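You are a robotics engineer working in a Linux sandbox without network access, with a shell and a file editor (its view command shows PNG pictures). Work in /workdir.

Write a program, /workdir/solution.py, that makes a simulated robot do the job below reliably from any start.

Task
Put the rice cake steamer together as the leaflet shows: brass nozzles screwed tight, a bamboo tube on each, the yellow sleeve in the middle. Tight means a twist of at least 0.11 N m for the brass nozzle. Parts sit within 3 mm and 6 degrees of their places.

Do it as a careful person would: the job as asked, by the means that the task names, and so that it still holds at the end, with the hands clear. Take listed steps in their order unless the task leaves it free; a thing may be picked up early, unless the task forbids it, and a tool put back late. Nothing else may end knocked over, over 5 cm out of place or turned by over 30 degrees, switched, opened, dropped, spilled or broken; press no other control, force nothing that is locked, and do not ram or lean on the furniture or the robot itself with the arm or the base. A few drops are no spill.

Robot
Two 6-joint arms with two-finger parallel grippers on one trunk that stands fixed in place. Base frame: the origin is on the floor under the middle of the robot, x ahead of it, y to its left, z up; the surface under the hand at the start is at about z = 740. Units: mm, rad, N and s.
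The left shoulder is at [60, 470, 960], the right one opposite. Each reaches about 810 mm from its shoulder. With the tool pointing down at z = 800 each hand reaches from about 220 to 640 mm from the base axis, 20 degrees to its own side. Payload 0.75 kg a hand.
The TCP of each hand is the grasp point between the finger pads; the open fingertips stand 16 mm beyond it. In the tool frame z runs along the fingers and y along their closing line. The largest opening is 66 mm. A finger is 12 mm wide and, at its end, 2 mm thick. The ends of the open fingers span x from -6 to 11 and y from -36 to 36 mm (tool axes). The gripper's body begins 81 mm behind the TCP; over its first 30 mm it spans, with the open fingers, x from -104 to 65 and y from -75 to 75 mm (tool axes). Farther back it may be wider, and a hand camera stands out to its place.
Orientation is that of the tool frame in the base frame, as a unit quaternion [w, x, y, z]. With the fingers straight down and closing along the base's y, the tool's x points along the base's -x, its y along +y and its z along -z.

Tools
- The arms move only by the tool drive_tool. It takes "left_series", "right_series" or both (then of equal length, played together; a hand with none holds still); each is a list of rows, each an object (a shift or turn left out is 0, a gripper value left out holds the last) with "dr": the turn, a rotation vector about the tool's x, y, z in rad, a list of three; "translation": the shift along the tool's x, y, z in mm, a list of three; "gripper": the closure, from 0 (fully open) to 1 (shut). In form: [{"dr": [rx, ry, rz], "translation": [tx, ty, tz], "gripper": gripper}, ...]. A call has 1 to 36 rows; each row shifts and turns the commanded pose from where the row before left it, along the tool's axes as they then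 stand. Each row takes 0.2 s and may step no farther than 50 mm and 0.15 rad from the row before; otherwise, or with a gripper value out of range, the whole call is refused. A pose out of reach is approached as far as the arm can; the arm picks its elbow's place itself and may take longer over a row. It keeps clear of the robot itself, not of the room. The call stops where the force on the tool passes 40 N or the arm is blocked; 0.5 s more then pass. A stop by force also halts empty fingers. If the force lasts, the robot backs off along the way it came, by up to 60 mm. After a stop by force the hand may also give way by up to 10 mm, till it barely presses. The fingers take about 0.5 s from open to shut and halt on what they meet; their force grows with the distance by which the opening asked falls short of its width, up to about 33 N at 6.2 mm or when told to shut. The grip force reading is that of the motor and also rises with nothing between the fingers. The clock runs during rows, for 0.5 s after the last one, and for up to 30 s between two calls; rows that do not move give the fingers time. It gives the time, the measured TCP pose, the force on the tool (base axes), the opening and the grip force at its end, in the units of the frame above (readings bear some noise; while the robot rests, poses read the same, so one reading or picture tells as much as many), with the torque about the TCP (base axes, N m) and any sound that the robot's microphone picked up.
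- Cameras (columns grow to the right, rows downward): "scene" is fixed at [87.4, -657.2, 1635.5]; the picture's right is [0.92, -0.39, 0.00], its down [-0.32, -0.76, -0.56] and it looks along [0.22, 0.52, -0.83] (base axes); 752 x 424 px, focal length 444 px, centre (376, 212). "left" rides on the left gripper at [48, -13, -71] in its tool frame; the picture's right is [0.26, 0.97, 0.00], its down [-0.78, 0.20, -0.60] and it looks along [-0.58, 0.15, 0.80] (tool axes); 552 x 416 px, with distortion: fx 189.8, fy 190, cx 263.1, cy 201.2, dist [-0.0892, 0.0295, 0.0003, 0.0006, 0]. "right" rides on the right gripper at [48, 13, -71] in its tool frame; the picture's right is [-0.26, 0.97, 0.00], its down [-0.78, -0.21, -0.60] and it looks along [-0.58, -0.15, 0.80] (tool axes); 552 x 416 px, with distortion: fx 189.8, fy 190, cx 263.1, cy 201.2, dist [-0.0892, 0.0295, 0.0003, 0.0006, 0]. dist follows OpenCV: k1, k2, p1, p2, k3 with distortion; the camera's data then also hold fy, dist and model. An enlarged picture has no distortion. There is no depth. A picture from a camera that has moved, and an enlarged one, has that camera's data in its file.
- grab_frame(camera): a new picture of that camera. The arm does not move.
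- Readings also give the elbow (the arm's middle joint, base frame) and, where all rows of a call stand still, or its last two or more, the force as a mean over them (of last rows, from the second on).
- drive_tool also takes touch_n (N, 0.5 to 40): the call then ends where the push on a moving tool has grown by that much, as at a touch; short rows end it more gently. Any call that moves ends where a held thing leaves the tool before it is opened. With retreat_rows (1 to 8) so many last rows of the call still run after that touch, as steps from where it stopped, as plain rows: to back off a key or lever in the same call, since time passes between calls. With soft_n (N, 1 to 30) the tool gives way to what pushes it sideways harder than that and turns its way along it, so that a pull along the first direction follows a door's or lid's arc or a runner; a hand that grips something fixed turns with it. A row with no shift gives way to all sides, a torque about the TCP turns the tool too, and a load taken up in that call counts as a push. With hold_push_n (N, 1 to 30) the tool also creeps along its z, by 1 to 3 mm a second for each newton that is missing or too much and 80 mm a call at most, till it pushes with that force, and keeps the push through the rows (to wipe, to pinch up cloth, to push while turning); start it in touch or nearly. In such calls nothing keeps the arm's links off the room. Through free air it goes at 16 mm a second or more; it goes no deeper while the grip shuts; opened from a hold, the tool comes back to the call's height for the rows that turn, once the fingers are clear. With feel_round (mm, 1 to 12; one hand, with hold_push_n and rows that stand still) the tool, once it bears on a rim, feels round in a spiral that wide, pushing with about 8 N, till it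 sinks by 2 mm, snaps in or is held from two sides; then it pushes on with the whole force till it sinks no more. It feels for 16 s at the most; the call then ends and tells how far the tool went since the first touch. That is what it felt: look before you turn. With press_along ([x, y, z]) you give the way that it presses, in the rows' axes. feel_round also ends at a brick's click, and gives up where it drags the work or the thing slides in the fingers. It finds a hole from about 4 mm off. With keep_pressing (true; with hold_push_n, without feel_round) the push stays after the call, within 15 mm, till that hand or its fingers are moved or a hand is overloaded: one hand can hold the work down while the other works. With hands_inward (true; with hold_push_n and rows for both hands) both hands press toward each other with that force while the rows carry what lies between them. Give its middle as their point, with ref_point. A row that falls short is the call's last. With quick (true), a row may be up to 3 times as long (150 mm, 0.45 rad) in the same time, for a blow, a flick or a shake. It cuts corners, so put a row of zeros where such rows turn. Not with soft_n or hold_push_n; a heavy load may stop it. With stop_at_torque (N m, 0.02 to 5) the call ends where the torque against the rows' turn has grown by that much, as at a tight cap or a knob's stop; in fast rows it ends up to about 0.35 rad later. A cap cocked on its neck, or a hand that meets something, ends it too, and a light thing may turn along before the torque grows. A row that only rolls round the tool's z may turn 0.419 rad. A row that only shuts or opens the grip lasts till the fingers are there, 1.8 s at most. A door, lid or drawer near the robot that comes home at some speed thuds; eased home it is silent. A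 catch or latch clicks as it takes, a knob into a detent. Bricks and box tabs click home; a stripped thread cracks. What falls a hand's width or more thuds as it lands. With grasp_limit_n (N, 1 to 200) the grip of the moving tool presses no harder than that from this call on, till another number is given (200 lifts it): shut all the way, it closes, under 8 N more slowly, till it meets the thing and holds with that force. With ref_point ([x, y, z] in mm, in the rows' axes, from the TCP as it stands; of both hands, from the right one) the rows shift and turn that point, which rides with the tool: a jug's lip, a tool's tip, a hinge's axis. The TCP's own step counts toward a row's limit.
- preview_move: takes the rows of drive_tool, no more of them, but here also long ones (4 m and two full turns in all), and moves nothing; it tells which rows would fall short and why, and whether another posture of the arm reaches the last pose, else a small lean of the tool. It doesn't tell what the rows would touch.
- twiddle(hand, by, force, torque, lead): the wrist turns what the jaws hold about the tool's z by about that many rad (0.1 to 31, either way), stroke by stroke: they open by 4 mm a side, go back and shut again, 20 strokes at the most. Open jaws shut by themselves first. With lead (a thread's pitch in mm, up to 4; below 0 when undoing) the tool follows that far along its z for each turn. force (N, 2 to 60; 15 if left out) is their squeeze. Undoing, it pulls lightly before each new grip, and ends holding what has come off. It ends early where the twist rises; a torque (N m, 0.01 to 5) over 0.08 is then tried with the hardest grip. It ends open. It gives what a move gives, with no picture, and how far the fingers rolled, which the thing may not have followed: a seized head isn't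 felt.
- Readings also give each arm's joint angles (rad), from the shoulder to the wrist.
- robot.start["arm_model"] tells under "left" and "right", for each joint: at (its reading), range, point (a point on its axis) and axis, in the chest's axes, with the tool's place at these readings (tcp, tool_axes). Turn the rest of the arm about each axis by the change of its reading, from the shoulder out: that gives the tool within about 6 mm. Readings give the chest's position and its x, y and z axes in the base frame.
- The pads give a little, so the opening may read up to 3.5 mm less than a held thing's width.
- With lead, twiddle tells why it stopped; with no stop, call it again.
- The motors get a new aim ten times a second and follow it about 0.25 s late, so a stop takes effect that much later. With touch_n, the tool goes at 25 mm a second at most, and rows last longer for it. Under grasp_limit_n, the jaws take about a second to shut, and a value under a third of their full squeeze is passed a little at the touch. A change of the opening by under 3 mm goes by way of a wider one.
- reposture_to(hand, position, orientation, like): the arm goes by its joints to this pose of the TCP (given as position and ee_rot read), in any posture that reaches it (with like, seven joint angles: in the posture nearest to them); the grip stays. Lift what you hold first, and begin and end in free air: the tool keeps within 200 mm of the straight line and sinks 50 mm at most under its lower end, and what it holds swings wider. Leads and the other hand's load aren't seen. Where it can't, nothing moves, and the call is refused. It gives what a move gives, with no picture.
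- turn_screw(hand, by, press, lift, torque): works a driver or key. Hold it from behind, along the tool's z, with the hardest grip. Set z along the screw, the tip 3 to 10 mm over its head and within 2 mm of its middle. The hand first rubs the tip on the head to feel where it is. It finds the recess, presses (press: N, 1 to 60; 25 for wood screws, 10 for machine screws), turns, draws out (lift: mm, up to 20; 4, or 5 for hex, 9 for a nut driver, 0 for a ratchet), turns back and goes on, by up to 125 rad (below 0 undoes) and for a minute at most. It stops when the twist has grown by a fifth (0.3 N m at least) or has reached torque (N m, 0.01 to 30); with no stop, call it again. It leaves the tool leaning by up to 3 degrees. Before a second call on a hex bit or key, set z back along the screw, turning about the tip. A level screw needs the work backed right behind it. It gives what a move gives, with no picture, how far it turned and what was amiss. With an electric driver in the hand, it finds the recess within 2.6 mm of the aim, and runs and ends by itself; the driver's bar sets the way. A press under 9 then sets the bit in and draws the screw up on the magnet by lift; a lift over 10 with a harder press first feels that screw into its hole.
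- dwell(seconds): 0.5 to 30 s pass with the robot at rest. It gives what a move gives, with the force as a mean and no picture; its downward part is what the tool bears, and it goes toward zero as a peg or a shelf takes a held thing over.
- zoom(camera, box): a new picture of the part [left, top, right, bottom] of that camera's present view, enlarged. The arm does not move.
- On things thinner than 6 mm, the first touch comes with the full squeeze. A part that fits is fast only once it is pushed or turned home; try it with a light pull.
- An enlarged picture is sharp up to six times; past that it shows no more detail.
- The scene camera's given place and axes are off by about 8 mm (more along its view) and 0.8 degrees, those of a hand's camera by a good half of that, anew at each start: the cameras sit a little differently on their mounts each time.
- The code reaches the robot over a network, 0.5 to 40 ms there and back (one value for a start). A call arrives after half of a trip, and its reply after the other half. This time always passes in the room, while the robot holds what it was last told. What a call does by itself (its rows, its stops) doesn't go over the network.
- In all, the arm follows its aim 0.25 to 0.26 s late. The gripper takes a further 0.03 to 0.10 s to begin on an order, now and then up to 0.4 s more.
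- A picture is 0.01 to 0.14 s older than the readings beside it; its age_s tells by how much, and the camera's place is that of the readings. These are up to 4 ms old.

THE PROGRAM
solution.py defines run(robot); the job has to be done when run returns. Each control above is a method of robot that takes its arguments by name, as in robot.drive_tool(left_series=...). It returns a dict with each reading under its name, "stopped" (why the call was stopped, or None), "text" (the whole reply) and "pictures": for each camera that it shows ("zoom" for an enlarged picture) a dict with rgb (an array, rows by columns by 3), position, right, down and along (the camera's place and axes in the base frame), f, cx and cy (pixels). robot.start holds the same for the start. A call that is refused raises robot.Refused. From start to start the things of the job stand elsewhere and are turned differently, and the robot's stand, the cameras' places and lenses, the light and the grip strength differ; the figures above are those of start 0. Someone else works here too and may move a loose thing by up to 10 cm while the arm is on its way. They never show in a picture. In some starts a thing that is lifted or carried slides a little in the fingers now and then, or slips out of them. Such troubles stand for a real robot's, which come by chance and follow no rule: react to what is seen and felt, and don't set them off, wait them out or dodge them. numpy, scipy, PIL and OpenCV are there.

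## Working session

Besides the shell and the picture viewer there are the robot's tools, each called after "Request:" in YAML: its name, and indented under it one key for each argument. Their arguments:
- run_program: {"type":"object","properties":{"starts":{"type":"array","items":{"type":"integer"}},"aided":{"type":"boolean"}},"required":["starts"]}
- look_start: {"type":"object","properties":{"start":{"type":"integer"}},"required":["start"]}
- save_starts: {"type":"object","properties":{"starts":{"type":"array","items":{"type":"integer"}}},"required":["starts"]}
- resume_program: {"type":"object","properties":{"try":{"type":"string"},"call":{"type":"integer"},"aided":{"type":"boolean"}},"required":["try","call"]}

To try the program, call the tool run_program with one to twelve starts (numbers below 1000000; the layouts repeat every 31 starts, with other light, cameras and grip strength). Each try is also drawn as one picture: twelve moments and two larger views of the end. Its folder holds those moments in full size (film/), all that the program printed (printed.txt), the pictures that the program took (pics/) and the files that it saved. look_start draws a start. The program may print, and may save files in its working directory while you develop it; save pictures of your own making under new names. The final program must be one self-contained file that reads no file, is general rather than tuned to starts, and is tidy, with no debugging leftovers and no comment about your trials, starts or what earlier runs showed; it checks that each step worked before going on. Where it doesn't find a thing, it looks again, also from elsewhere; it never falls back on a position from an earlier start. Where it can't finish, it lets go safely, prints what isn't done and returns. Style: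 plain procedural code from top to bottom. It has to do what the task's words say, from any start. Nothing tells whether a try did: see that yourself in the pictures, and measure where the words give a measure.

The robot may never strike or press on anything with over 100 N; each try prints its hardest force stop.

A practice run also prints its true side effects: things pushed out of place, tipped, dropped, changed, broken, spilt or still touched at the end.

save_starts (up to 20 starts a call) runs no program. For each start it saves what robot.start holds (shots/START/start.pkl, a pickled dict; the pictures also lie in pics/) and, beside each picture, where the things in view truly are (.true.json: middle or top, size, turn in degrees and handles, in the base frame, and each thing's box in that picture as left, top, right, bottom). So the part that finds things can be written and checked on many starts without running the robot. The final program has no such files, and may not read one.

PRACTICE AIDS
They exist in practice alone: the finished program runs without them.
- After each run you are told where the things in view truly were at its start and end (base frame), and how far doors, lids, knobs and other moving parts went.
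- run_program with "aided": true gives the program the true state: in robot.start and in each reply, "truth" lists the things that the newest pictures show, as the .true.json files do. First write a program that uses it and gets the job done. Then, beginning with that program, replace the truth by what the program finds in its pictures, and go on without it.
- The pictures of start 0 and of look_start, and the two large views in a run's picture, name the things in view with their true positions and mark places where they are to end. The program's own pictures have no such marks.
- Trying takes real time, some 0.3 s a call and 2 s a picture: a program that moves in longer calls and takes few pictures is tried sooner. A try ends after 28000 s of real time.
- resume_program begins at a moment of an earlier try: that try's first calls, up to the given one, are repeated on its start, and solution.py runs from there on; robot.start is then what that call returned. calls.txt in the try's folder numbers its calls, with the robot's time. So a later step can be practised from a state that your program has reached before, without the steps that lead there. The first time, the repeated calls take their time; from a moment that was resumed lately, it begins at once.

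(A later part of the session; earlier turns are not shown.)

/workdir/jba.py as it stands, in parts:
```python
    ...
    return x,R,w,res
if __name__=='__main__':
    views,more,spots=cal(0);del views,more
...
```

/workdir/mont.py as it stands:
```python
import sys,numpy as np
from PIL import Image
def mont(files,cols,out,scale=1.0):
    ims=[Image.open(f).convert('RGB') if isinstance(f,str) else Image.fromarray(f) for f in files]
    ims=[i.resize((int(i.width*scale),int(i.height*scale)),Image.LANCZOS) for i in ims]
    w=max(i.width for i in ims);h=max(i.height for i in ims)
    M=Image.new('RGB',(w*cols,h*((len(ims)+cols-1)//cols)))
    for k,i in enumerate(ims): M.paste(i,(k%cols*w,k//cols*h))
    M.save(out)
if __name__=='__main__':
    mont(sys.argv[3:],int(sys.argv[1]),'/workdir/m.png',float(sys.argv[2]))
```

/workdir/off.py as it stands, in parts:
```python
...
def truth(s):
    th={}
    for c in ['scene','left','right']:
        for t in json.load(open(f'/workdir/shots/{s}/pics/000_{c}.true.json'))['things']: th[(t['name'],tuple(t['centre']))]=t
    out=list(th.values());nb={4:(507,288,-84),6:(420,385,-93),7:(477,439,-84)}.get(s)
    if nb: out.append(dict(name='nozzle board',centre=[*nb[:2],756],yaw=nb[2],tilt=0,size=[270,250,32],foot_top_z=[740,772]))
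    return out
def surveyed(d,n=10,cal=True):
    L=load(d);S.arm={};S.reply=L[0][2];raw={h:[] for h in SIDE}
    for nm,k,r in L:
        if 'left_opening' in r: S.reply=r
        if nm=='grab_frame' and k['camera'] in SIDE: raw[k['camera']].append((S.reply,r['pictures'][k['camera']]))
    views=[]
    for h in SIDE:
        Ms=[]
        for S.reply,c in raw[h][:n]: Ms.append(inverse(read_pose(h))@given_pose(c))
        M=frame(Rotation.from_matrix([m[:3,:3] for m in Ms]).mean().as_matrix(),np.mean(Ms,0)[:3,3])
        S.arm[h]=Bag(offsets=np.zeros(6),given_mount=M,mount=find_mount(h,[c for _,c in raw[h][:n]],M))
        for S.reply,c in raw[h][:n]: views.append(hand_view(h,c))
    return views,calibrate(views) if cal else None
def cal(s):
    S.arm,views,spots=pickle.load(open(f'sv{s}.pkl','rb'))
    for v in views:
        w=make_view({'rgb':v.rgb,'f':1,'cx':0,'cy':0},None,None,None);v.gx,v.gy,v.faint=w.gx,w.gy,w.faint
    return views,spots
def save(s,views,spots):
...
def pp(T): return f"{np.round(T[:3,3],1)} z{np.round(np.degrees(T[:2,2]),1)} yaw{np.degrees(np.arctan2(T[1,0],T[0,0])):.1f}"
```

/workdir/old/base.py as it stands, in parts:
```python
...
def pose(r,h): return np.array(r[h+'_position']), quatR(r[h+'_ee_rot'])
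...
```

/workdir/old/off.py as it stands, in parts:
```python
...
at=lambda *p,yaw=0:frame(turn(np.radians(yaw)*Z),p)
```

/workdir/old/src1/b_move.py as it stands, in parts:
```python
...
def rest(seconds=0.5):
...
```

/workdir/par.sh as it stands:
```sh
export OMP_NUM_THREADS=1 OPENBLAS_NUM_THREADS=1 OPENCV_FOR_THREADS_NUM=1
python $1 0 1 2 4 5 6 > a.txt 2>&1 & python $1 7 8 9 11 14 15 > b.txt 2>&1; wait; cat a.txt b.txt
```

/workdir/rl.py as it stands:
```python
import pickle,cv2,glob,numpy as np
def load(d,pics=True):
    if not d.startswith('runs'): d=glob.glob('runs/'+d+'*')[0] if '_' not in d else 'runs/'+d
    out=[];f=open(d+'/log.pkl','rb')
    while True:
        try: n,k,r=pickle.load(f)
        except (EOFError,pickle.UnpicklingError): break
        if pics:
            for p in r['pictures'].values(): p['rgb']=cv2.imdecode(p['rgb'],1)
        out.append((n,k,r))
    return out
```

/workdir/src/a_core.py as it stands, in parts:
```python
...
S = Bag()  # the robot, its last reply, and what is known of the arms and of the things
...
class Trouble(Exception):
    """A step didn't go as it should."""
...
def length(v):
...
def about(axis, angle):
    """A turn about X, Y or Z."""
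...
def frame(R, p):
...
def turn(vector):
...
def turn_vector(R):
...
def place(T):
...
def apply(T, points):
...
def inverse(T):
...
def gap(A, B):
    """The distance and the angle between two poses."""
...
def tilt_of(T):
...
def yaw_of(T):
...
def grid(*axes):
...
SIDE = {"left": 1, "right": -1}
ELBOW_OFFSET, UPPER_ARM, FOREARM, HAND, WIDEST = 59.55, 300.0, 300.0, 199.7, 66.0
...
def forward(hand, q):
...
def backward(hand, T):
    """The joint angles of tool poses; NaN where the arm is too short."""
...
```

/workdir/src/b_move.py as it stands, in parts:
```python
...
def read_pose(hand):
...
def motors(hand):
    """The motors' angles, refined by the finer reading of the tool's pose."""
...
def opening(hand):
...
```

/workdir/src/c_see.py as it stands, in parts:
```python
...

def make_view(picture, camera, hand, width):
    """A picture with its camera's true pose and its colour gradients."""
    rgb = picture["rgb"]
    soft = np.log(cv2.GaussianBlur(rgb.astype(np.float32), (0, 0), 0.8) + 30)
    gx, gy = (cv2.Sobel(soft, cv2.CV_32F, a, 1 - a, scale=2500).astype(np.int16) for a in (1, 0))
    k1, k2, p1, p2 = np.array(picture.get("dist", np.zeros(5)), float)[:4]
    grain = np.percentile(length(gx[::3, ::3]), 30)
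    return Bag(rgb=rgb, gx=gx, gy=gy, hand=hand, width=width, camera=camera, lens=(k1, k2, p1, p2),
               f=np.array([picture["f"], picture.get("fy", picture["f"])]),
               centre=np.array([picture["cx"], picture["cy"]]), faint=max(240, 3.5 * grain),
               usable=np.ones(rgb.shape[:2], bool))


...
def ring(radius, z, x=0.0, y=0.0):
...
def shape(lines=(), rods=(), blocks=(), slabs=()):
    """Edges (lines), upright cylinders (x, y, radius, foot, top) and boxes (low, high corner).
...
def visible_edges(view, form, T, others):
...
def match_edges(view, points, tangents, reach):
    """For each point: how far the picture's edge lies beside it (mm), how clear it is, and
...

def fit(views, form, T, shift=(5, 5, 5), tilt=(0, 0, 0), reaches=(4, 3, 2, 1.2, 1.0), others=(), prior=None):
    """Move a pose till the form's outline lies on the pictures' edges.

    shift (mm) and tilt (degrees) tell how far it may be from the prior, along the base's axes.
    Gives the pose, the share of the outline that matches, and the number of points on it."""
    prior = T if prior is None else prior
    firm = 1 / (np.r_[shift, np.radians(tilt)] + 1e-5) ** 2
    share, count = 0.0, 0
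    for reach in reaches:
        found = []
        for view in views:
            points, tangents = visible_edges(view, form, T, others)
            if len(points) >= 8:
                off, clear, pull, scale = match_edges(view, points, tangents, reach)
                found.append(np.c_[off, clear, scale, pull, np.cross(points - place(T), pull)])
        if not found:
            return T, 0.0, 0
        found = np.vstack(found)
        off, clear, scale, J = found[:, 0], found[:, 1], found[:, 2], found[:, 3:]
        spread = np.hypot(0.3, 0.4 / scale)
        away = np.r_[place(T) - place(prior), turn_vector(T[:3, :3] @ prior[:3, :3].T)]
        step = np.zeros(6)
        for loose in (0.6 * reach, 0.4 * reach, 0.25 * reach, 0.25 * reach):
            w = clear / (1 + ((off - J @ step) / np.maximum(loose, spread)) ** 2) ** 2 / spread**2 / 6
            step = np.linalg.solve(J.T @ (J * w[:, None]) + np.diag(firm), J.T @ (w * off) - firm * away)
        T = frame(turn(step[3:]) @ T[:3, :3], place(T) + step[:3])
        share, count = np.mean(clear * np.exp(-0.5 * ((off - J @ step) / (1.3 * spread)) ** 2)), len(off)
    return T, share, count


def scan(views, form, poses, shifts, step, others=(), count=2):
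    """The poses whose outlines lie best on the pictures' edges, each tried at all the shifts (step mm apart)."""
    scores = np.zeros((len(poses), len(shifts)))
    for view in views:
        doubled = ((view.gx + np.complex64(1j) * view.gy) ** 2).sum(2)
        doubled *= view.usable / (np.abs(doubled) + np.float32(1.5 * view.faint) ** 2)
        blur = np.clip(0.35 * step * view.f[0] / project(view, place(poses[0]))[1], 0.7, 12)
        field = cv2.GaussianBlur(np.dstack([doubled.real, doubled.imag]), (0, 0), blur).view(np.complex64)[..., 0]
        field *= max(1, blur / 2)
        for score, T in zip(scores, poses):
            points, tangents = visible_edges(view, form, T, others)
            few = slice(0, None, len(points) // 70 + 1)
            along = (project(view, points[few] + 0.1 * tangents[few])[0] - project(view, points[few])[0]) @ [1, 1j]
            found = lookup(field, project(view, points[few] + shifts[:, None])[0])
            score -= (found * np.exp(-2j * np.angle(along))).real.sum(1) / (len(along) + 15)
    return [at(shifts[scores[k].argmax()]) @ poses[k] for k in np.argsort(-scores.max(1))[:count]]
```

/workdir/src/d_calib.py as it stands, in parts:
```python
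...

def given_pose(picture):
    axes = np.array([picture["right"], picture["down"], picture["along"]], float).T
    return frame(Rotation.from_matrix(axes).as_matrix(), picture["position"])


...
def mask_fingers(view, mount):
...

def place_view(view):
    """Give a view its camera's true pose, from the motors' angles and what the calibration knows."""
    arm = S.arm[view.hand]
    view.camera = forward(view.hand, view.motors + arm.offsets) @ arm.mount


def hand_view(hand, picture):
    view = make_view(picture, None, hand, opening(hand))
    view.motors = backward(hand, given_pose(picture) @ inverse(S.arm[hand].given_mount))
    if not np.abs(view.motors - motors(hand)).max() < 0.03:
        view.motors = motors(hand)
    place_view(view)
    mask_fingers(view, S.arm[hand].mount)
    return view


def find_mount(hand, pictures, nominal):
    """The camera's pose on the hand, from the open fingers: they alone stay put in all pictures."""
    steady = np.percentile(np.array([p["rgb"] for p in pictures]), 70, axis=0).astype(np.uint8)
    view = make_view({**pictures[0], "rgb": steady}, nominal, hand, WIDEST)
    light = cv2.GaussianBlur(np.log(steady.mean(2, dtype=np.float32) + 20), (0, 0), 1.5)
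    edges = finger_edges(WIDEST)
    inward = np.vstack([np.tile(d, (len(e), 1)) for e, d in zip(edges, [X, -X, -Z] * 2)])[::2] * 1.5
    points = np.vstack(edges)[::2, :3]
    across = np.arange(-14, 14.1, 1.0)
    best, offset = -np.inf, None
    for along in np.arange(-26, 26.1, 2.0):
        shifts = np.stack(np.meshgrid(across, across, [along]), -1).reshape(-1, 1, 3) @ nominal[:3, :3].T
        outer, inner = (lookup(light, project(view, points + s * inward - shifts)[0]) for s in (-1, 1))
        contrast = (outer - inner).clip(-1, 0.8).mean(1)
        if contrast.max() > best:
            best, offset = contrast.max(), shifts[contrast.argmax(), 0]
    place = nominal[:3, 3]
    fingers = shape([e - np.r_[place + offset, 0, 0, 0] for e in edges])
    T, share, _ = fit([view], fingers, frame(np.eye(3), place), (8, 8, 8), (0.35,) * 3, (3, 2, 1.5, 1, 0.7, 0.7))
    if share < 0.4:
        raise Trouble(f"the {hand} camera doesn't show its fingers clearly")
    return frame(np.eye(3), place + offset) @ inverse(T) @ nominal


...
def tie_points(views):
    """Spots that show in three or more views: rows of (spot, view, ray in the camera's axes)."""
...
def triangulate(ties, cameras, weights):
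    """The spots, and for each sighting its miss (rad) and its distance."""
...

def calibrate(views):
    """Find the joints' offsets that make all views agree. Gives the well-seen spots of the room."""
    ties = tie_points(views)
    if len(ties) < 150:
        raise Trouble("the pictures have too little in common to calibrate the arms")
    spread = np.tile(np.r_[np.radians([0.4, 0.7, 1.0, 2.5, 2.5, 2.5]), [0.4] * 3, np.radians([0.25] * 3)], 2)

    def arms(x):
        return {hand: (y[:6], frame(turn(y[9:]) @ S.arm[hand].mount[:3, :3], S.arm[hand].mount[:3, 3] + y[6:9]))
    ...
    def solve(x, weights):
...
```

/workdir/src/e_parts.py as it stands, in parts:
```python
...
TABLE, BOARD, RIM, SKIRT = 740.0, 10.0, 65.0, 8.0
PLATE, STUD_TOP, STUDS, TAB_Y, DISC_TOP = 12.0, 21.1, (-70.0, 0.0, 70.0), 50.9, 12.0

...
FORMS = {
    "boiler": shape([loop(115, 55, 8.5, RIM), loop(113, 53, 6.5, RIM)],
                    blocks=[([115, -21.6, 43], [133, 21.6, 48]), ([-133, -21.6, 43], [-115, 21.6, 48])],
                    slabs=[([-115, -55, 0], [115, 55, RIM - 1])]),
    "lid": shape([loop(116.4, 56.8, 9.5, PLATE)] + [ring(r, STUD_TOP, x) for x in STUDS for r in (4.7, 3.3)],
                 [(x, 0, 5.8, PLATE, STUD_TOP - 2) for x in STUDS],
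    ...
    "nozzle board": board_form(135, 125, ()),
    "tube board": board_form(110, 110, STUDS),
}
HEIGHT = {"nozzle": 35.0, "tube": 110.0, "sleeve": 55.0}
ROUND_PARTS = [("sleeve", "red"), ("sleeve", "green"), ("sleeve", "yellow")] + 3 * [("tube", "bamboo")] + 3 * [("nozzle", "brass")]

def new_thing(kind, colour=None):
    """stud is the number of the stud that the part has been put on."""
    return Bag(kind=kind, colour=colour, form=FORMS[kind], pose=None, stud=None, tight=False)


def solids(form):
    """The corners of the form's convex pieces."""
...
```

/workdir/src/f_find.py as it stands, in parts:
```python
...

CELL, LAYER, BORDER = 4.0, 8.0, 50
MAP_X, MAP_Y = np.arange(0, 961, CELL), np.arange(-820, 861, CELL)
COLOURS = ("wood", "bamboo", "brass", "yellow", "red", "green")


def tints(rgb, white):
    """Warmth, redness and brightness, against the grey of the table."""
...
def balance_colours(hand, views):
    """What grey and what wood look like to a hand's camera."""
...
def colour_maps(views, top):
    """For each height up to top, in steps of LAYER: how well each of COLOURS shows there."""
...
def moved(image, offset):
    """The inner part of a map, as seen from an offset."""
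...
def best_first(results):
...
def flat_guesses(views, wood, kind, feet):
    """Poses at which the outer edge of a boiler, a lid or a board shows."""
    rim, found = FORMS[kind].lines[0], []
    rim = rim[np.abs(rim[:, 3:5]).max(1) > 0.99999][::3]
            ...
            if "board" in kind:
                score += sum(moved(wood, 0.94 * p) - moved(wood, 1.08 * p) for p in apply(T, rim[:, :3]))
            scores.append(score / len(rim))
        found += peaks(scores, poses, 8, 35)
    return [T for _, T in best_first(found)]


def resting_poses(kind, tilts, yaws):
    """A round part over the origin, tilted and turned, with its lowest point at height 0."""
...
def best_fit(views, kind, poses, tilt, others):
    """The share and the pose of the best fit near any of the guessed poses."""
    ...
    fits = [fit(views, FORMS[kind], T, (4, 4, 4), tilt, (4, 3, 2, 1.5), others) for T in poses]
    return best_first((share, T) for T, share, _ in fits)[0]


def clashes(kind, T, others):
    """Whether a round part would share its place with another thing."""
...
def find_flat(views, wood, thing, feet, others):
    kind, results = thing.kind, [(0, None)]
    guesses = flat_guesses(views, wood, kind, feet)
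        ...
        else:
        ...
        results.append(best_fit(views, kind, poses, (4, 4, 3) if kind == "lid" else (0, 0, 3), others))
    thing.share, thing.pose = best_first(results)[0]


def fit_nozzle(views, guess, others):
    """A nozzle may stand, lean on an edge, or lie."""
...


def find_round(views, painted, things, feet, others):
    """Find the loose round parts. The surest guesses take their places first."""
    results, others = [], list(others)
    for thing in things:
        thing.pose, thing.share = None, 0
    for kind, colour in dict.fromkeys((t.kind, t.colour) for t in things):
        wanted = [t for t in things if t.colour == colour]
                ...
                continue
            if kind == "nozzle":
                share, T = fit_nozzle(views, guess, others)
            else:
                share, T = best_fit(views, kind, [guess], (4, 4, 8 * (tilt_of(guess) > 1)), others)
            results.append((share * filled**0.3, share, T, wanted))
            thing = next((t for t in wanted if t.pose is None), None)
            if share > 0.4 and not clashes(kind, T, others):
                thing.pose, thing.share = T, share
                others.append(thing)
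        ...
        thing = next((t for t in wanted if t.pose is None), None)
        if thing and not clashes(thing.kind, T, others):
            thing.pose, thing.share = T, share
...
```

```bash
cd /workdir; python - <<'E'
import re
s=open('src/d_calib.py').read()
a=s.index('def place_view');b=s.index('def find_mount')
s=s[:a]+'''def camera_of(hand, angles):
    """The true pose of a hand's camera at these motor angles."""
    return forward(hand, angles + S.arm[hand].offsets) @ S.arm[hand].mount


def hand_view(hand, picture, angles, width):
    view = make_view(picture, camera_of(hand, angles), width)
    view.hand, view.angles = hand, angles
    mask_fingers(view, S.arm[hand].mount)
    return view


'''+s[b:]
s=s.replace('nominal, hand, WIDEST)','nominal, WIDEST)')
s=s.replace('''    place = nominal[:3, 3]
    fingers = shape([e - np.r_[place + offset, 0, 0, 0] for e in edges])
    T, share, _ = fit([view], fingers, frame(np.eye(3), place), (8, 8, 8), (0.35,) * 3, (3, 2, 1.5, 1, 0.7, 0.7))
''','''    fingers = shape([e - np.r_[place(nominal) + offset, 0, 0, 0] for e in edges])
    T, share = fit([view], fingers, at(place(nominal)), (8, 8, 8), (0.35,) * 3, (3, 2, 1.5, 1, 0.7, 0.7))
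''').replace('return frame(np.eye(3), place + offset) @','return at(place(nominal) + offset) @')
a=s.index('def calibrate')
s=s[:a]+'''def assume(errors, views):
    """Take these errors of the joints and of the cameras' mounts, in units of SPREAD. Gives the views' cameras."""
    for arm, e in zip(S.arm.values(), errors.reshape(2, -1) * SPREAD):
        arm.offsets, arm.mount = e[:6], at(e[6:9]) @ arm.rough_mount @ frame(turn(e[9:]), 0 * Z)
    for view in views:
        view.camera = camera_of(view.hand, view.angles)
    return np.array([view.camera for view in views])


def calibrate(views):
    """Find the errors that make all views agree. Gives them, how firm they are, and well-seen spots of the room."""
    ties = tie_points(views)
    if len(ties) < 150:
        raise Trouble("the pictures have too little in common to calibrate the arms")
    errors, trust, near = np.zeros(2 * len(SPREAD)), np.ones(len(ties)), 1.0
    for _ in range(14):
        spots, miss, distance = triangulate(ties, assume(errors, views), trust * near)
        miss = length(miss)
        trust, near = 1 / (1 + (miss / max(0.002, 1.5 * np.median(miss))) ** 2), (300 / distance.clip(100, 3000)) ** 2
        r = [(triangulate(ties, assume(errors + 1e-3 * e, views), trust * near)[1] * np.sqrt(trust)[:, None]).ravel()
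             for e in np.vstack([0 * errors, np.eye(len(errors))])]
        J = (np.array(r[1:]) - r[0]).T / 1e-3 / 0.012
        firm = J.T @ J + np.eye(len(errors))
        errors -= np.linalg.solve(firm, J.T @ r[0] / 0.012 + errors)
    assume(errors, views)
    return errors, firm, spots[np.bincount(ties[:, 0].astype(int), miss > 0.006) == 0]


def refine(views, things, errors, firm):
    """Improve the calibration, and the places of level things with it: their sizes and heights are known."""
    n, first = len(errors), errors
    for reach in (8, 6, 4, 3, 2, 1.5, 1.2, 1):
        nudged = np.array([assume(errors + 1e-3 * e, views) for e in np.eye(n)])
        motion = (nudged @ inverse(assume(errors, views)) - np.eye(4)) / 1e-3
        found = []
        for view, moves in zip(views, np.swapaxes(motion, 0, 1)):
            for k, thing in enumerate(things):
                if length(place(view.camera) - place(thing.pose)) > 400:
                    continue
                points, tangents = visible_edges(view, thing.form, thing.pose, but(thing, S.things))
                if len(points) >= 20:
                    off, clear, pull, scale = match_edges(view, points, tangents, reach)
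                    own = np.zeros((len(points), len(things), 3))
                    own[:, k] = np.c_[pull[:, :2], np.cross(points - place(thing.pose), pull)[:, 2] / 100]
                    found.append(np.c_[off, clear, scale, -(apply(moves, points) * pull).sum(2).T, own.reshape(len(off), -1)])
        held = np.eye(n + 3 * len(things)) / 25
        held[:n, :n] = firm
        step = robust_step(np.vstack(found), reach, held, np.r_[errors - first, np.zeros(3 * len(things))])[0]
        errors = errors + step[:n]
        for thing, (x, y, yaw) in zip(things, step[n:].reshape(-1, 3)):
            thing.pose = at([x, y, 0]) @ thing.pose @ about(Z, yaw / 100)
    assume(errors, views)
'''
s=s.replace('''

def given_pose''','''SPREAD = np.r_[np.radians([0.4, 0.7, 1.0, 2.5, 2.5, 2.5]), [0.4] * 3, np.radians([0.25] * 3)]  # joints, then mount


def given_pose''',1).replace("]]\n\nSPREAD","]]\nSPREAD")
open('src/d_calib.py','w').write(s)

s=open('src/c_see.py').read()
s=s.replace('def make_view(picture, camera, hand, width):','def make_view(picture, camera, width):').replace('hand=hand, width=width','width=width')
a=s.index('def fit(');b=s.index('def scan(')
s=s[:a]+'''def robust_step(found, reach, firm, away):
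    """A least-squares step that discounts stray edges, and the share of the edges that match after it.

    found has a row for each edge point: its distance, clearness and scale, and the distance's derivatives."""
    off, clear, scale, J = found[:, 0], found[:, 1], found[:, 2], found[:, 3:]
    spread, step = np.hypot(0.3, 0.4 / scale), np.zeros(len(away))
    for loose in (0.6 * reach, 0.4 * reach, 0.25 * reach, 0.25 * reach):
        w = clear / (1 + ((off - J @ step) / np.maximum(loose, spread)) ** 2) ** 2 / spread**2 / 6
        step = np.linalg.solve(J.T @ (J * w[:, None]) + firm, J.T @ (w * off) - firm @ away)
    return step, np.mean(clear * np.exp(-0.5 * ((off - J @ step) / (1.3 * spread)) ** 2))


def fit(views, form, T, shift, tilt, reaches, others=()):
    """Move a pose till the form's outline lies on the pictures' edges. Gives it and the share that matches.

    shift (mm) and tilt (degrees) tell how far it may move along and about the base's axes."""
    first, firm, share = T, np.diag(1 / (np.r_[shift, np.radians(tilt)] + 1e-5) ** 2), 0.0
    for reach in reaches:
        found = []
        for view in views:
            points, tangents = visible_edges(view, form, T, others)
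            if len(points) >= 15:
                off, clear, pull, scale = match_edges(view, points, tangents, reach)
                found.append(np.c_[off, clear, scale, pull, np.cross(points - place(T), pull)])
        if not found:
            return first, 0.0
        away = np.r_[place(T) - place(first), turn_vector(T[:3, :3] @ first[:3, :3].T)]
        step, share = robust_step(np.vstack(found), reach, firm, away)
        T = frame(turn(step[3:]) @ T[:3, :3], place(T) + step[:3])
    return T, share


'''+s[b:]
open('src/c_see.py','w').write(s)

s=open('src/e_parts.py').read()
s+='''

def but(thing, things):
    """The other things, as far as their places are known."""
    return [t for t in things if t is not thing and t.pose is not None]


def over(thing, points, margin=0.0):
    """Which points lie over a board or over the boiler's body."""
    low, high = thing.form.slabs[0]
    return (np.abs(apply(inverse(thing.pose), points)[..., :2]) < np.add(high[:2], margin)).all(-1)


def level_at(points):
    """The height of the table or board at these points."""
    return TABLE + BOARD * np.any([over(board, points) for board in S.boards], axis=0)
'''
open('src/e_parts.py','w').write(s)
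s=open('src/f_find.py').read()
s=s.replace('for T, share, _ in fits','for T, share in fits')
s=s.replace('''for p in apply(T, rim[:, :3]))
            scores.append''','''for p in apply(T, rim[:, :3]))
            else:
                score -= sum(moved(wood, 0.7 * p) for p in apply(T, rim[:, :3])) / 2
            scores.append''')
open('src/f_find.py','w').write(s)

s=open('off.py').read()
a=s.index('def surveyed');b=s.index('def cal(')
s=s[:a]+'''def surveyed(d,n=10):
    L=load(d);S.arm={};S.reply=L[0][2];raw={h:[] for h in SIDE}
    for nm,k,r in L:
        if 'left_opening' in r: S.reply=r
        if nm=='grab_frame' and k['camera'] in SIDE: raw[k['camera']].append((S.reply,r['pictures'][k['camera']]))
    views=[]
    for h in SIDE:
        Ms=[]
        for S.reply,c in raw[h][:n]: Ms.append(inverse(read_pose(h))@given_pose(c))
        M=find_mount(h,[c for _,c in raw[h][:n]],Ms[0])
        S.arm[h]=Bag(offsets=np.zeros(6),rough_mount=M,mount=M)
        for S.reply,c in raw[h][:n]: views.append(hand_view(h,c,motors(h),opening(h)))
    return views,calibrate(views)
'''+s[b:].replace("None,None,None)","None,None)")
open('off.py','w').write(s)
E
cat > t_cal.py <<'E'
exec(open('off.py').read())
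for s in map(int,sys.argv[1:]):
    t0=time.time();views,c=surveyed(f'020_start{s}');save(s,views,c);print(s,round(time.time()-t0),len(c[2]),np.degrees(S.arm['left'].offsets),np.degrees(S.arm['right'].offsets),flush=True)
E
sh par.sh t_cal.py
```

```text
0 18 295 [ 0.34 -0.06 -0.15  0.47 -1.2   1.28] [ 0.15  0.09 -0.09 -1.93  1.11  3.5 ]
1 18 312 [-0.14  0.1  -0.02  0.04 -0.36 -0.96] [-0.93  0.1  -0.24  2.7   0.05  0.79]
2 14 301 [-0.4  -0.3   0.28 -0.25  1.56 -2.21] [ 0.15 -0.3   0.24  0.98 -0.92 -3.06]
4 17 321 [-0.3  -0.49  0.01  1.51 -0.4  -2.31] [-0.25 -0.28 -0.2   0.01  0.93 -1.24]
5 19 346 [ 1.03  0.65  0.13 -2.76 -0.7   1.87] [ 1.03  0.62  0.24 -4.56  0.53  1.33]
6 15 296 [-1.29  0.09 -0.22  3.87 -0.36  1.09] [ 0.14  0.08  0.18 -0.17 -2.13 -2.82]
7 15 360 [-0.06 -0.26  0.06 -0.19  1.94  1.79] [ 0.57  0.02 -0.22 -1.37  0.57  0.66]
8 18 267 [-1.98 -0.17 -1.08  7.45 -0.16  1.89] [-0.35 -0.35  0.19 -0.79 -0.7   2.39]
9 13 355 [-0.12 -0.05 -0.03 -0.14  0.58  5.38] [ 0.37  0.31 -0.39 -0.6  -0.29  7.22]
11 17 333 [ 0.06  0.09 -0.19  1.76 -1.92 -1.47] [ 0.01  0.12  0.01 -1.98  0.96 -4.58]
14 17 273 [-0.29 -0.1   0.27  0.53  2.2   0.68] [ 0.03 -0.24  0.54  0.69  0.63 -0.2 ]
15 19 333 [-0.36 -0.32 -0.31  1.5  -1.39  0.63] [-0.52 -0.08 -0.83  1.28  0.15 -4.16]
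```

```bash
cd /workdir; python - <<'E'
exec(open('off.py').read())
L=load('020_start0')
for n,k,r in L[2:5]:
    print(n,{a:b for a,b in r.items() if a not in('pictures','text')})
    for p in r['pictures'].values(): print({a:b for a,b in p.items() if a!='rgb'})
print(L[2][2]['text'])
S.arm={};E=[]
for n,k,r in L:
    if 'left_opening' in r: S.reply=r
    if n=='grab_frame' and k['camera']=='left':
        M=inverse(read_pose('left'))@given_pose(r['pictures']['left']);E.append(M)
for M in E: print(np.round(gap(M,E[0]),4)*[1,1000])
E
```

```text
drive_tool {'stopped': None, 'time': 5.4, 'left_position': [250.2, 179.4, 1021.0], 'left_ee_rot': [0.001, 0.173, 0.985, -0.002], 'left_wrist_force': [4.0, -5.8, 2.7], 'left_torque': [0.12, 0.06, 0.02], 'left_opening': 65.7, 'left_grasp_force': 0.0, 'left_joint angles': [0.991, -0.035, 0.0, 1.744, 0.002, 1.429, 0.644], 'left_elbow': [86.0, 429.1, 1263.7], 'right_position': [248.9, -470.1, 1049.7], 'right_ee_rot': [0.001, -0.001, 1.0, 0.004], 'right_wrist_force': [3.7, -0.3, 2.6], 'right_torque': [-0.05, 0.15, -0.05], 'right_opening': 66.2, 'right_grasp_force': 0.1, 'right_joint angles': [-0.009, -0.569, 0.0, 2.124, 0.007, 1.585, -0.01], 'right_elbow': [-51.2, -468.0, 1245.4], "left joints allow a turn about the tool's z of": [3.665, -2.269], 'chest position': [-0.0, 0.1, 960.0], 'chest axes': [[1.0, 0.0, 0.0], [0.0, 1.0, 0.0], [0.0, 0.0, 1.0]]}
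dwell {'stopped': None, 'time': 6.4, 'left_position': [250.1, 179.5, 1021.0], 'left_ee_rot': [0.001, 0.173, 0.985, -0.002], 'left_wrist_force': [3.2, -4.8, 1.2], 'left_mean force': [3.42, -5.83, 1.88], 'left_torque': [0.12, 0.08, 0.04], 'left_opening': 65.7, 'left_grasp_force': 0.0, 'left_joint angles': [0.991, -0.035, 0.0, 1.744, 0.002, 1.429, 0.644], 'left_elbow': [86.0, 429.1, 1263.7], 'right_position': [248.9, -470.1, 1049.6], 'right_ee_rot': [0.001, -0.001, 1.0, 0.004], 'right_wrist_force': [3.4, 0.7, 1.3], 'right_mean force': [3.12, 0.28, 2.06], 'right_torque': [-0.06, 0.11, -0.01], 'right_opening': 66.2, 'right_grasp_force': 0.0, 'right_joint angles': [-0.009, -0.569, 0.0, 2.124, 0.007, 1.585, -0.01], 'right_elbow': [-51.2, -468.0, 1245.4], 'chest position': [-0.0, 0.1, 960.0], 'chest axes': [[1.0, 0.0, 0.0], [0.0, 1.0, 0.0], [0.0, 0.0, 1.0]]}
grab_frame {'stopped': None, 'taken': ''}
{'position': array([ 200.2,  183.6, 1091.5]), 'right': array([ 0.09,  1.  , -0.  ]), 'down': array([ 0.8 , -0.07,  0.6 ]), 'along': array([ 0.6 , -0.05, -0.8 ]), 'f': 189.8, 'cx': 263.1, 'cy': 201.2, 'fy': 190.0, 'dist': array([-0.09,  0.03,  0.  ,  0.  ,  0.  ]), 'model': 'radial', 'age_s': 0.115}
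time: 5.4
left_position: [250.2, 179.4, 1021.0]
left_ee_rot: [0.001, 0.173, 0.985, -0.002]
left_wrist_force: [4.0, -5.8, 2.7]
left_torque: [0.12, 0.06, 0.02]
left_opening: 65.7
left_grasp_force: 0.0
left_joint angles: [0.991, -0.035, 0.0, 1.744, 0.002, 1.429, 0.644]
left_elbow: [86.0, 429.1, 1263.7]
right_position: [248.9, -470.1, 1049.7]
right_ee_rot: [0.001, -0.001, 1.0, 0.004]
right_wrist_force: [3.7, -0.3, 2.6]
right_torque: [-0.05, 0.15, -0.05]
right_opening: 66.2
right_grasp_force: 0.1
right_joint angles: [-0.009, -0.569, 0.0, 2.124, 0.007, 1.585, -0.01]
right_elbow: [-51.2, -468.0, 1245.4]
left joints allow a turn about the tool's z of: [3.665, -2.269]
chest position: [-0.0, 0.1, 960.0]
chest axes: [[1.0, 0.0, 0.0], [0.0, 1.0, 0.0], [0.0, 0.0, 1.0]]
[0. 0.]
[0.63 3.  ]
[0.26 2.7 ]
[0.35 1.9 ]
[0.93 3.8 ]
[0.16 1.6 ]
[0.37 1.3 ]
[0.32 1.4 ]
[0.62 2.1 ]
[0.28 1.3 ]
```

```bash
cd /workdir; python - <<'E'
exec(open('off.py').read())
np.set_printoptions(precision=5)
for s in (0,5):
  L=load(f'020_start{s}');S.arm={};raw={h:[] for h in SIDE}
  for nm,k,r in L:
    if 'left_opening' in r: S.reply=r
    if nm=='grab_frame' and k['camera'] in SIDE: raw[k['camera']].append((S.reply,r['pictures'][k['camera']]))
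  print(raw['left'][0][1]['right'])
  for mode in (0,1,2):
    views=[]
    for h in SIDE:
        Ms=[]
        for S.reply,c in raw[h]: Ms.append(inverse(read_pose(h))@given_pose(c))
        G=frame(Rotation.from_matrix([m[:3,:3] for m in Ms]).mean().as_matrix(),np.mean(Ms,0)[:3,3])
        M=find_mount(h,[c for _,c in raw[h]],G)
        S.arm[h]=Bag(offsets=np.zeros(6),rough_mount=M,mount=M)
        for S.reply,c in raw[h]: views.append(hand_view(h,c,[motors(h),backward(h,given_pose(c)@inverse(G)),np.array(S.reply[h+"_joint angles"])[[0,1,3,4,5,6]]][mode],opening(h)))
    e,f,sp=calibrate(views);ties=tie_points(views);_,miss,_=triangulate(ties,assume(e,views),np.ones(len(ties)));print(s,mode,np.median(length(miss))*190,np.degrees(S.arm['left'].offsets).round(2))
E
```

```text
[ 0.0873  0.9962 -0.0022]
0 0 0.23790244932304255 [ 0.34 -0.06 -0.16  0.46 -1.2   1.3 ]
0 1 0.2150273399189036 [ 0.32 -0.17 -0.11  0.49 -1.19  1.2 ]
0 2 0.2779767599011981 [ 0.23  0.12 -0.15  0.48 -1.45  1.14]
[0.0835 0.9965 0.0008]
5 0 0.2821788643951391 [ 1.03  0.65  0.13 -2.76 -0.71  1.87]
5 1 0.27773942061715545 [ 1.05  0.58  0.21 -2.73 -0.75  1.93]
5 2 0.32221581758639617 [ 1.06  0.29  0.66 -2.73 -0.96  2.23]
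```

```bash
cd /workdir; python - <<'E'
s=open('src/d_calib.py').read()
a=s.index('def hand_view');b=s.index('def find_mount')
s=s[:a]+'''def hand_view(hand, picture):
    """A picture's own pose tells the motors' angles more finely than the readings do."""
    angles = backward(hand, given_pose(picture) @ inverse(S.arm[hand].given_mount))
    angles = angles if np.abs(angles - picture["angles"]).max() < 0.03 else picture["angles"]
    view = make_view(picture, camera_of(hand, angles), picture["width"])
    view.hand, view.angles = hand, angles
    mask_fingers(view, S.arm[hand].mount)
    return view


def snapshot(hand, box=None):
    """A picture of a hand's camera, or of a part of its field, with the arm at rest."""
    S.reply = S.robot.dwell(seconds=0.5)
    if box is None:
        picture = S.robot.grab_frame(camera=hand)["pictures"][hand]
    else:
        picture = S.robot.zoom(camera=hand, box=[int(side) for side in box])["pictures"]["zoom"]
    return {**picture, "angles": motors(hand), "width": opening(hand), "tool": read_pose(hand)}


'''+s[b:]
s=s.replace('''def find_mount(hand, pictures, nominal):
    """The camera's pose on the hand, from the open fingers: they alone stay put in all pictures."""
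''','''def find_mount(hand, pictures):
    """Find the camera's pose on the hand from the open fingers: they alone stay put in all pictures."""
    arm, given = S.arm[hand], np.array([inverse(p["tool"]) @ given_pose(p) for p in pictures])
    arm.given_mount = nominal = frame(Rotation.from_matrix(given[:, :3, :3]).mean().as_matrix(), place(given).mean(0))
''').replace('    return at(place(nominal) + offset) @','    arm.mount = arm.rough_mount = at(place(nominal) + offset) @')
s=s.replace('''        shifts = np.stack(np.meshgrid(across, across, [along]), -1).reshape(-1, 1, 3) @ nominal[:3, :3].T''','''        shifts = grid(across, across, [along])[:, None] @ nominal[:3, :3].T''')
open('src/d_calib.py','w').write(s)

s=open('off.py').read()
a=s.index('def surveyed');b=s.index('def cal(')
s=s[:a]+'''def shots_of(d,n=10):
    L=load(d);S.arm={h:Bag(offsets=np.zeros(6)) for h in SIDE};S.reply=L[0][2];raw={h:[] for h in SIDE}
    for nm,k,r in L:
        if 'left_opening' in r: S.reply=r
        h=k.get('camera')
        if nm=='grab_frame' and h in SIDE and len(raw[h])<n: raw[h].append({**r['pictures'][h],"angles": motors(h), "width": opening(h), "tool": read_pose(h)})
    return raw
def surveyed(d,n=10):
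    raw=shots_of(d,n)
    for h in SIDE: find_mount(h,raw[h])
    views=[hand_view(h,c) for h in SIDE for c in raw[h]]
    return views,calibrate(views)
'''+s[b:]
open('off.py','w').write(s)

s=open('src/f_find.py').read()
a=s.index('def fit_nozzle');b=s.index('def find_round')
s=s[:a]+'''def fit_round(views, kind, guess, others):
    """A short part may also lean on a board's edge, and a nozzle may lie in several ways."""
    share, T = best_fit(views, kind, [guess], (4, 4, 8 * (tilt_of(guess) > 1)), others)
    for tilts, step, enough in OTHER_TILTS[kind]:
        if share < enough and tilt_of(guess) < 1:
            poses = at(place(guess) - 3 * Z) @ resting_poses(kind, tilts, range(0, 360, step))
            share, T = best_first([(share, T), best_fit(views, kind, poses, (8, 8, 8), others)])[0]
    return share, T


'''+s[b:]
s=s.replace('''            if kind == "nozzle":
                share, T = fit_nozzle(views, guess, others)
            else:
                share, T = best_fit(views, kind, [guess], (4, 4, 8 * (tilt_of(guess) > 1)), others)
''','''            share, T = fit_round(views, kind, guess, others)
''')
s=s.replace('''"red", "green")

''','''"red", "green")
OTHER_TILTS = {"nozzle": (((11, 21), 45, 0.55), ((90, 119, 180), 24, 0.3)), "sleeve": (((17,), 45, 0.4),), "tube": ()}

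''',1)
s=s.replace('''    for thing in things:
        thing.pose, thing.share = None, 0
    for kind''','''    for kind''').replace('thing.pose, thing.share = T, share','thing.pose = T').replace('if thing and not clashes(thing.kind, T, others):','if thing and share > FAINT_FIT and not clashes(thing.kind, T, others):')
s=s.replace('''    kind, results = thing.kind, [(0, None)]''','''    kind, results = thing.kind, [(FAINT_FIT, None)]''').replace('thing.share, thing.pose = best_first(results)[0]','thing.pose = best_first(results)[0][1]')
s=s.replace('CELL, LAYER, BORDER = 4.0, 8.0, 50','CELL, LAYER, BORDER, FAINT_FIT, FAIR_FIT = 4.0, 8.0, 50, 0.2, 0.33')
s+='''

def confirm(views, thing):
    """Measure a thing where it is believed to be; forget its place if it isn't there."""
    if thing.pose is not None:
        tilt = (0, 0, 3) if thing is S.boiler else (3, 3, 3)
        share, T = best_fit(views, thing.kind, [thing.pose], tilt, but(thing, S.things))
        thing.pose = T if share > FAIR_FIT else None


def straighten(thing):
    """Set a thing that stands nearly level exactly on the table or board. Tells whether it stands there."""
    if thing.pose[2, 2] < -0.5 and thing.kind != "nozzle":
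        thing.pose = thing.pose @ at(HEIGHT[thing.kind] * Z) @ about(X, np.pi)
    foot = place(thing.pose)
    level = TABLE if thing in S.boards else level_at(foot)
    stands = abs(foot[2] - level) < 15 and tilt_of(thing.pose) < np.radians(9 if thing.kind in HEIGHT else 2)
    if stands:
        x, y, _ = apply(thing.pose, HEIGHT.get(thing.kind, 0) / 2 * Z)
        thing.pose = at([x, y, level]) @ about(Z, yaw_of(thing.pose))
    return stands


def find_things(views):
    """Check the believed places of all things, and search for those that aren't there."""
    painted = colour_maps(views, 930 if S.lid.on else 865)
    wood = painted[0, ..., COLOURS.index("wood")] / np.float32(255)
    for thing in [S.boiler, S.lid] + S.boards:
        confirm(views, thing)
        if thing.pose is None:
            feet = [TABLE, TABLE + BOARD] + [TABLE + RIM - SKIRT] * S.lid.on if thing is S.lid else [TABLE]
            find_flat(views, wood, thing, feet, but(thing, [S.boiler, S.lid] + S.boards))
        if thing.pose is None:
            raise Trouble(f"the {thing.kind} isn't found")
    follow_lid()
    for thing in loose_parts():
        confirm(views, thing)
    lost = [t for t in S.things if t.pose is None]
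    feet = [TABLE + BOARD / 2] + [TABLE + RIM - SKIRT + PLATE] * S.lid.on
    find_round(views, painted, lost, feet, but(None, S.things))


def find_clutter(spots):
    """Discs that cover what else stands on the table, from the spots of it that the views share."""
    spots = spots[(spots[:, 2] > TABLE + 25) & (spots[:, 2] < TABLE + 450) & (spots[:, 0] > 450)]
    for thing in but(None, S.things + S.boards):
        box, local = np.vstack(solids(thing.form)), apply(inverse(thing.pose), spots)
        spots = spots[((local < box.min(0) - 25) | (local > box.max(0) + 25)).any(1)]
    crowded = (length(spots[:, None] - spots) < 60).sum(1) >= 3
    return [ring(25, z + 25, x, y)[::4, :3] for x, y, z in spots[crowded]]
'''
open('src/f_find.py','w').write(s)

s=open('src/e_parts.py').read()
s=s.replace('''def new_thing(kind, colour=None):
    """stud is the number of the stud that the part has been put on."""
    return Bag(kind=kind, colour=colour, form=FORMS[kind], pose=None, stud=None, tight=False)
''','''class Thing:
    """stud is the number of the stud that a part has been put on; on tells that the lid has been put on."""

    def __init__(self, kind, colour=None):
        self.kind, self.colour, self.form = kind, colour, FORMS[kind]
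        self.pose, self.stud, self.tight, self.on = None, None, False, False

    def __str__(self):
        return f"{self.colour} {self.kind}" if self.colour else self.kind
''')
s+='''

def loose_parts():
    return [t for t in S.things if t.kind in HEIGHT and t.stud is None]


def mounted(kind, stud):
    return next((t for t in S.things if t.kind == kind and t.stud == stud), None)


def seat(kind, stud, tight=True):
    """Where a part belongs on the lid."""
    height = DISC_TOP if kind != "nozzle" else 0 if tight else THREAD
    return S.lid.pose @ at([STUDS[stud], 0, PLATE + height])


def follow_lid():
    """Count the studs from right to left, and keep the parts on them."""
    if S.lid.pose[1, 0] < 0:
        S.lid.pose = S.lid.pose @ about(Z, np.pi)
    for thing in S.things:
        if thing.stud is not None:
            thing.pose = seat(thing.kind, thing.stud, thing.tight)


def note_stud(thing):
    """Note on which stud a part has been seen to sit, if on any."""
    thing.stud = None
    for stud in range(len(STUDS)):
        local = inverse(seat(thing.kind, stud, False)) @ thing.pose
        if length(local[:2, 3]) < 7 and -8 < local[2, 3] < 3 and tilt_of(local) < 0.15:
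            thing.stud = stud
'''
s=s.replace('PLATE, STUD_TOP, STUDS, TAB_Y, DISC_TOP = 12.0, 21.1, (-70.0, 0.0, 70.0), 50.9, 12.0','PLATE, STUD_TOP, STUDS, TAB_Y = 12.0, 21.1, (-70.0, 0.0, 70.0), 50.9\nDISC_TOP, THREAD = 12.0, 4.5  # a nozzle rests THREAD over the plate before it is screwed down')
open('src/e_parts.py','w').write(s)
E
cat > t_find.py <<'E'
exec(open('off.py').read())
def init():
    S.things=[Thing('boiler'),Thing('lid')]+[Thing(*kc) for kc in ROUND_PARTS];S.boiler,S.lid=S.things[:2];S.boards=[Thing('nozzle board'),Thing('tube board')]
def compare(s):
    tr=truth(s);es=[];out=[]
    for t in but(None,S.things+S.boards):
        c=[u for u in tr if u['name'].endswith(t.kind) and (t.colour or '').replace('brass','') in u['name']]
        m=apply(t.pose,HEIGHT.get(t.kind,0)/2*Z);u=min(c,key=lambda u:length(m[:2]-u['centre'][:2]));es.append((t,u,m[:2]-u['centre'][:2]))
    e0=np.median([e for _,_,e in es],0)
    for t,u,e in es:
        dy=(np.degrees(yaw_of(t.pose))-u['yaw']+90*(1+('board' in t.kind)))%(180*(1+('board' in t.kind)))-90*(1+('board' in t.kind))
        bad=length(e-e0)>5 or abs(np.degrees(tilt_of(t.pose))-u['tilt'])>4 or (t.kind not in HEIGHT and abs(dy)>2)
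        out.append(f"{t.kind[0]}{length(e-e0):.0f}"+(f"[BAD {t.kind} {pp(t.pose)} true {u['centre']} {u['yaw']} {u['tilt']}]" if bad else f"(T{np.degrees(tilt_of(t.pose)):.0f}/{u['tilt']})" if u['tilt'] else ''))
    return f"{len(es)} {e0} "+' '.join(out)
if __name__=='__main__':
  for s in map(int,sys.argv[1:]):
    views,(errors,firm,spots)=cal(s);t0=time.time();ts=[];init()
    for h in SIDE: balance_colours(h,views)
    find_things(views);ts.append(time.time()-t0)
    level=[t for t in but(None,S.things+S.boards) if straighten(t)]
    o=[S.arm[h].offsets for h in SIDE]
    refine(views,level,errors,firm);ts.append(time.time()-t0)
    for t in but(None,S.things):
        if t not in level: confirm(views,t)
    S.clutter=find_clutter(spots)
    print(s,np.round(ts),compare(s),'clutter',len(S.clutter),np.degrees(S.arm['left'].offsets-o[0]).round(1),flush=True)
    pickle.dump((S.arm,[t.pose for t in S.things+S.boards],S.clutter),open(f'w{s}.pkl','wb'))
E
sh par.sh t_cal.py >/dev/null; sh par.sh t_find.py
```

```text
0 [20. 25.] 13 [-0.5  -3.13] b1 l2 s4 s3 s2 t1 t2 t2 n3 n4 n2 n3 t3 clutter 269 [ 0.  -0.1  0.2  0.  -0.1 -0.1]
1 [20. 25.] 13 [0.65 1.  ] b2 l1 s1 s0 s1 t0 t1 t0(T90/90) n1(T20/20) n2 n1 n0 t1 clutter 283 [-0.1 -0.3  0.3  0.  -0.1 -0.3]
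2 [21. 27.] 13 [-0.82  3.9 ] b4 l5 s2 s2 s3 t2 t0 t3 n5 n3 n3 n4 t1 clutter 275 [-0.1  0.   0.   0.1  0.2 -0.2]
4 [25. 29.] 13 [ 1.14 -1.18] b1 l1 s1 s1 s1 t1 t1 t1 n1(T24/23) n0 n0(T17/16) n1 t1 clutter 263 [-0.2 -0.1  0.6  0.1 -0.4 -0.3]
5 [21. 25.] 13 [-2.19 -2.03] b1 l1 s2(T90/90) s2 s2 t2 t0 t2 n1 n2 n2(T17/18) n2 t1 clutter 264 [ 0.2 -0.8 -0.1 -0.   0.7 -0.1]
6 [27. 30.] 13 [4.75 0.13] b3 l5(T5/6) s1 s1 s0 t1 t0 t1 n3 n5 n1 n4 t0 clutter 273 [-0.3 -0.5  0.6  0.1 -0.1 -0.3]
7 [25. 30.] 13 [-3.99  1.76] b2 l1 s2 s2 s0 t1 t3 t2 n2 n1 n3 n1 t2 clutter 292 [-0.2  0.  -0.3  0.1  0.5 -0.2]
8 [27. 31.] 13 [ 3.83 -3.41] b0 l1 s1 s1 s0 t3 t2 t2(T91/90) n1 n0 n0(T22/21) n1 t1 clutter 242 [-0.7 -0.5  1.3  0.4 -1.  -1. ]
9 [32. 37.] 13 [2.91 1.63] b4 l3 s1 s0 s1(T90/90) t1 t1 t0 n2 n2 n1 n1 t1 clutter 290 [-0.  -0.1 -0.  -0.   0.1  0. ]
11 [22. 27.] 13 [ 0.52 -4.99] b1 l4 s3 s3 s3 t2 t0 t2 n7[BAD nozzle [457.3 355.8 747.3] z[ 5.5 20.3] yaw90.0 true [452.0, 366.0, 763.0] 14.0 21] n4 n5[BAD nozzle [420.6 263.4 750. ] z[0. 0.] yaw0.0 true [415.0, 267.0, 767.0] -99.0 0] n5[BAD nozzle board [496.5 196.4 740. ] z[0. 0.] yaw-104.8 true [491.0, 202.0, 756.0] -104.0 0] t3 clutter 258 [-0.  -0.4  0.1  0.   0.1 -0.1]
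14 [25. 29.] 13 [-4.29  2.55] b2 l4 s2 s0 s2 t2 t2 t1 n1 n2 n5 n3 t1 clutter 194 [-0.2 -0.1 -0.1 -0.1  0.2 -0.2]
15 [20. 24.] 13 [ 6.97 -1.54] b1 l1 s2 s0 s1 t1 t1 t1 n1 n1 n1(T16/15) n2 t1 clutter 274 [ 0.   0.2  0.  -0.1 -0.3 -0.2]
```

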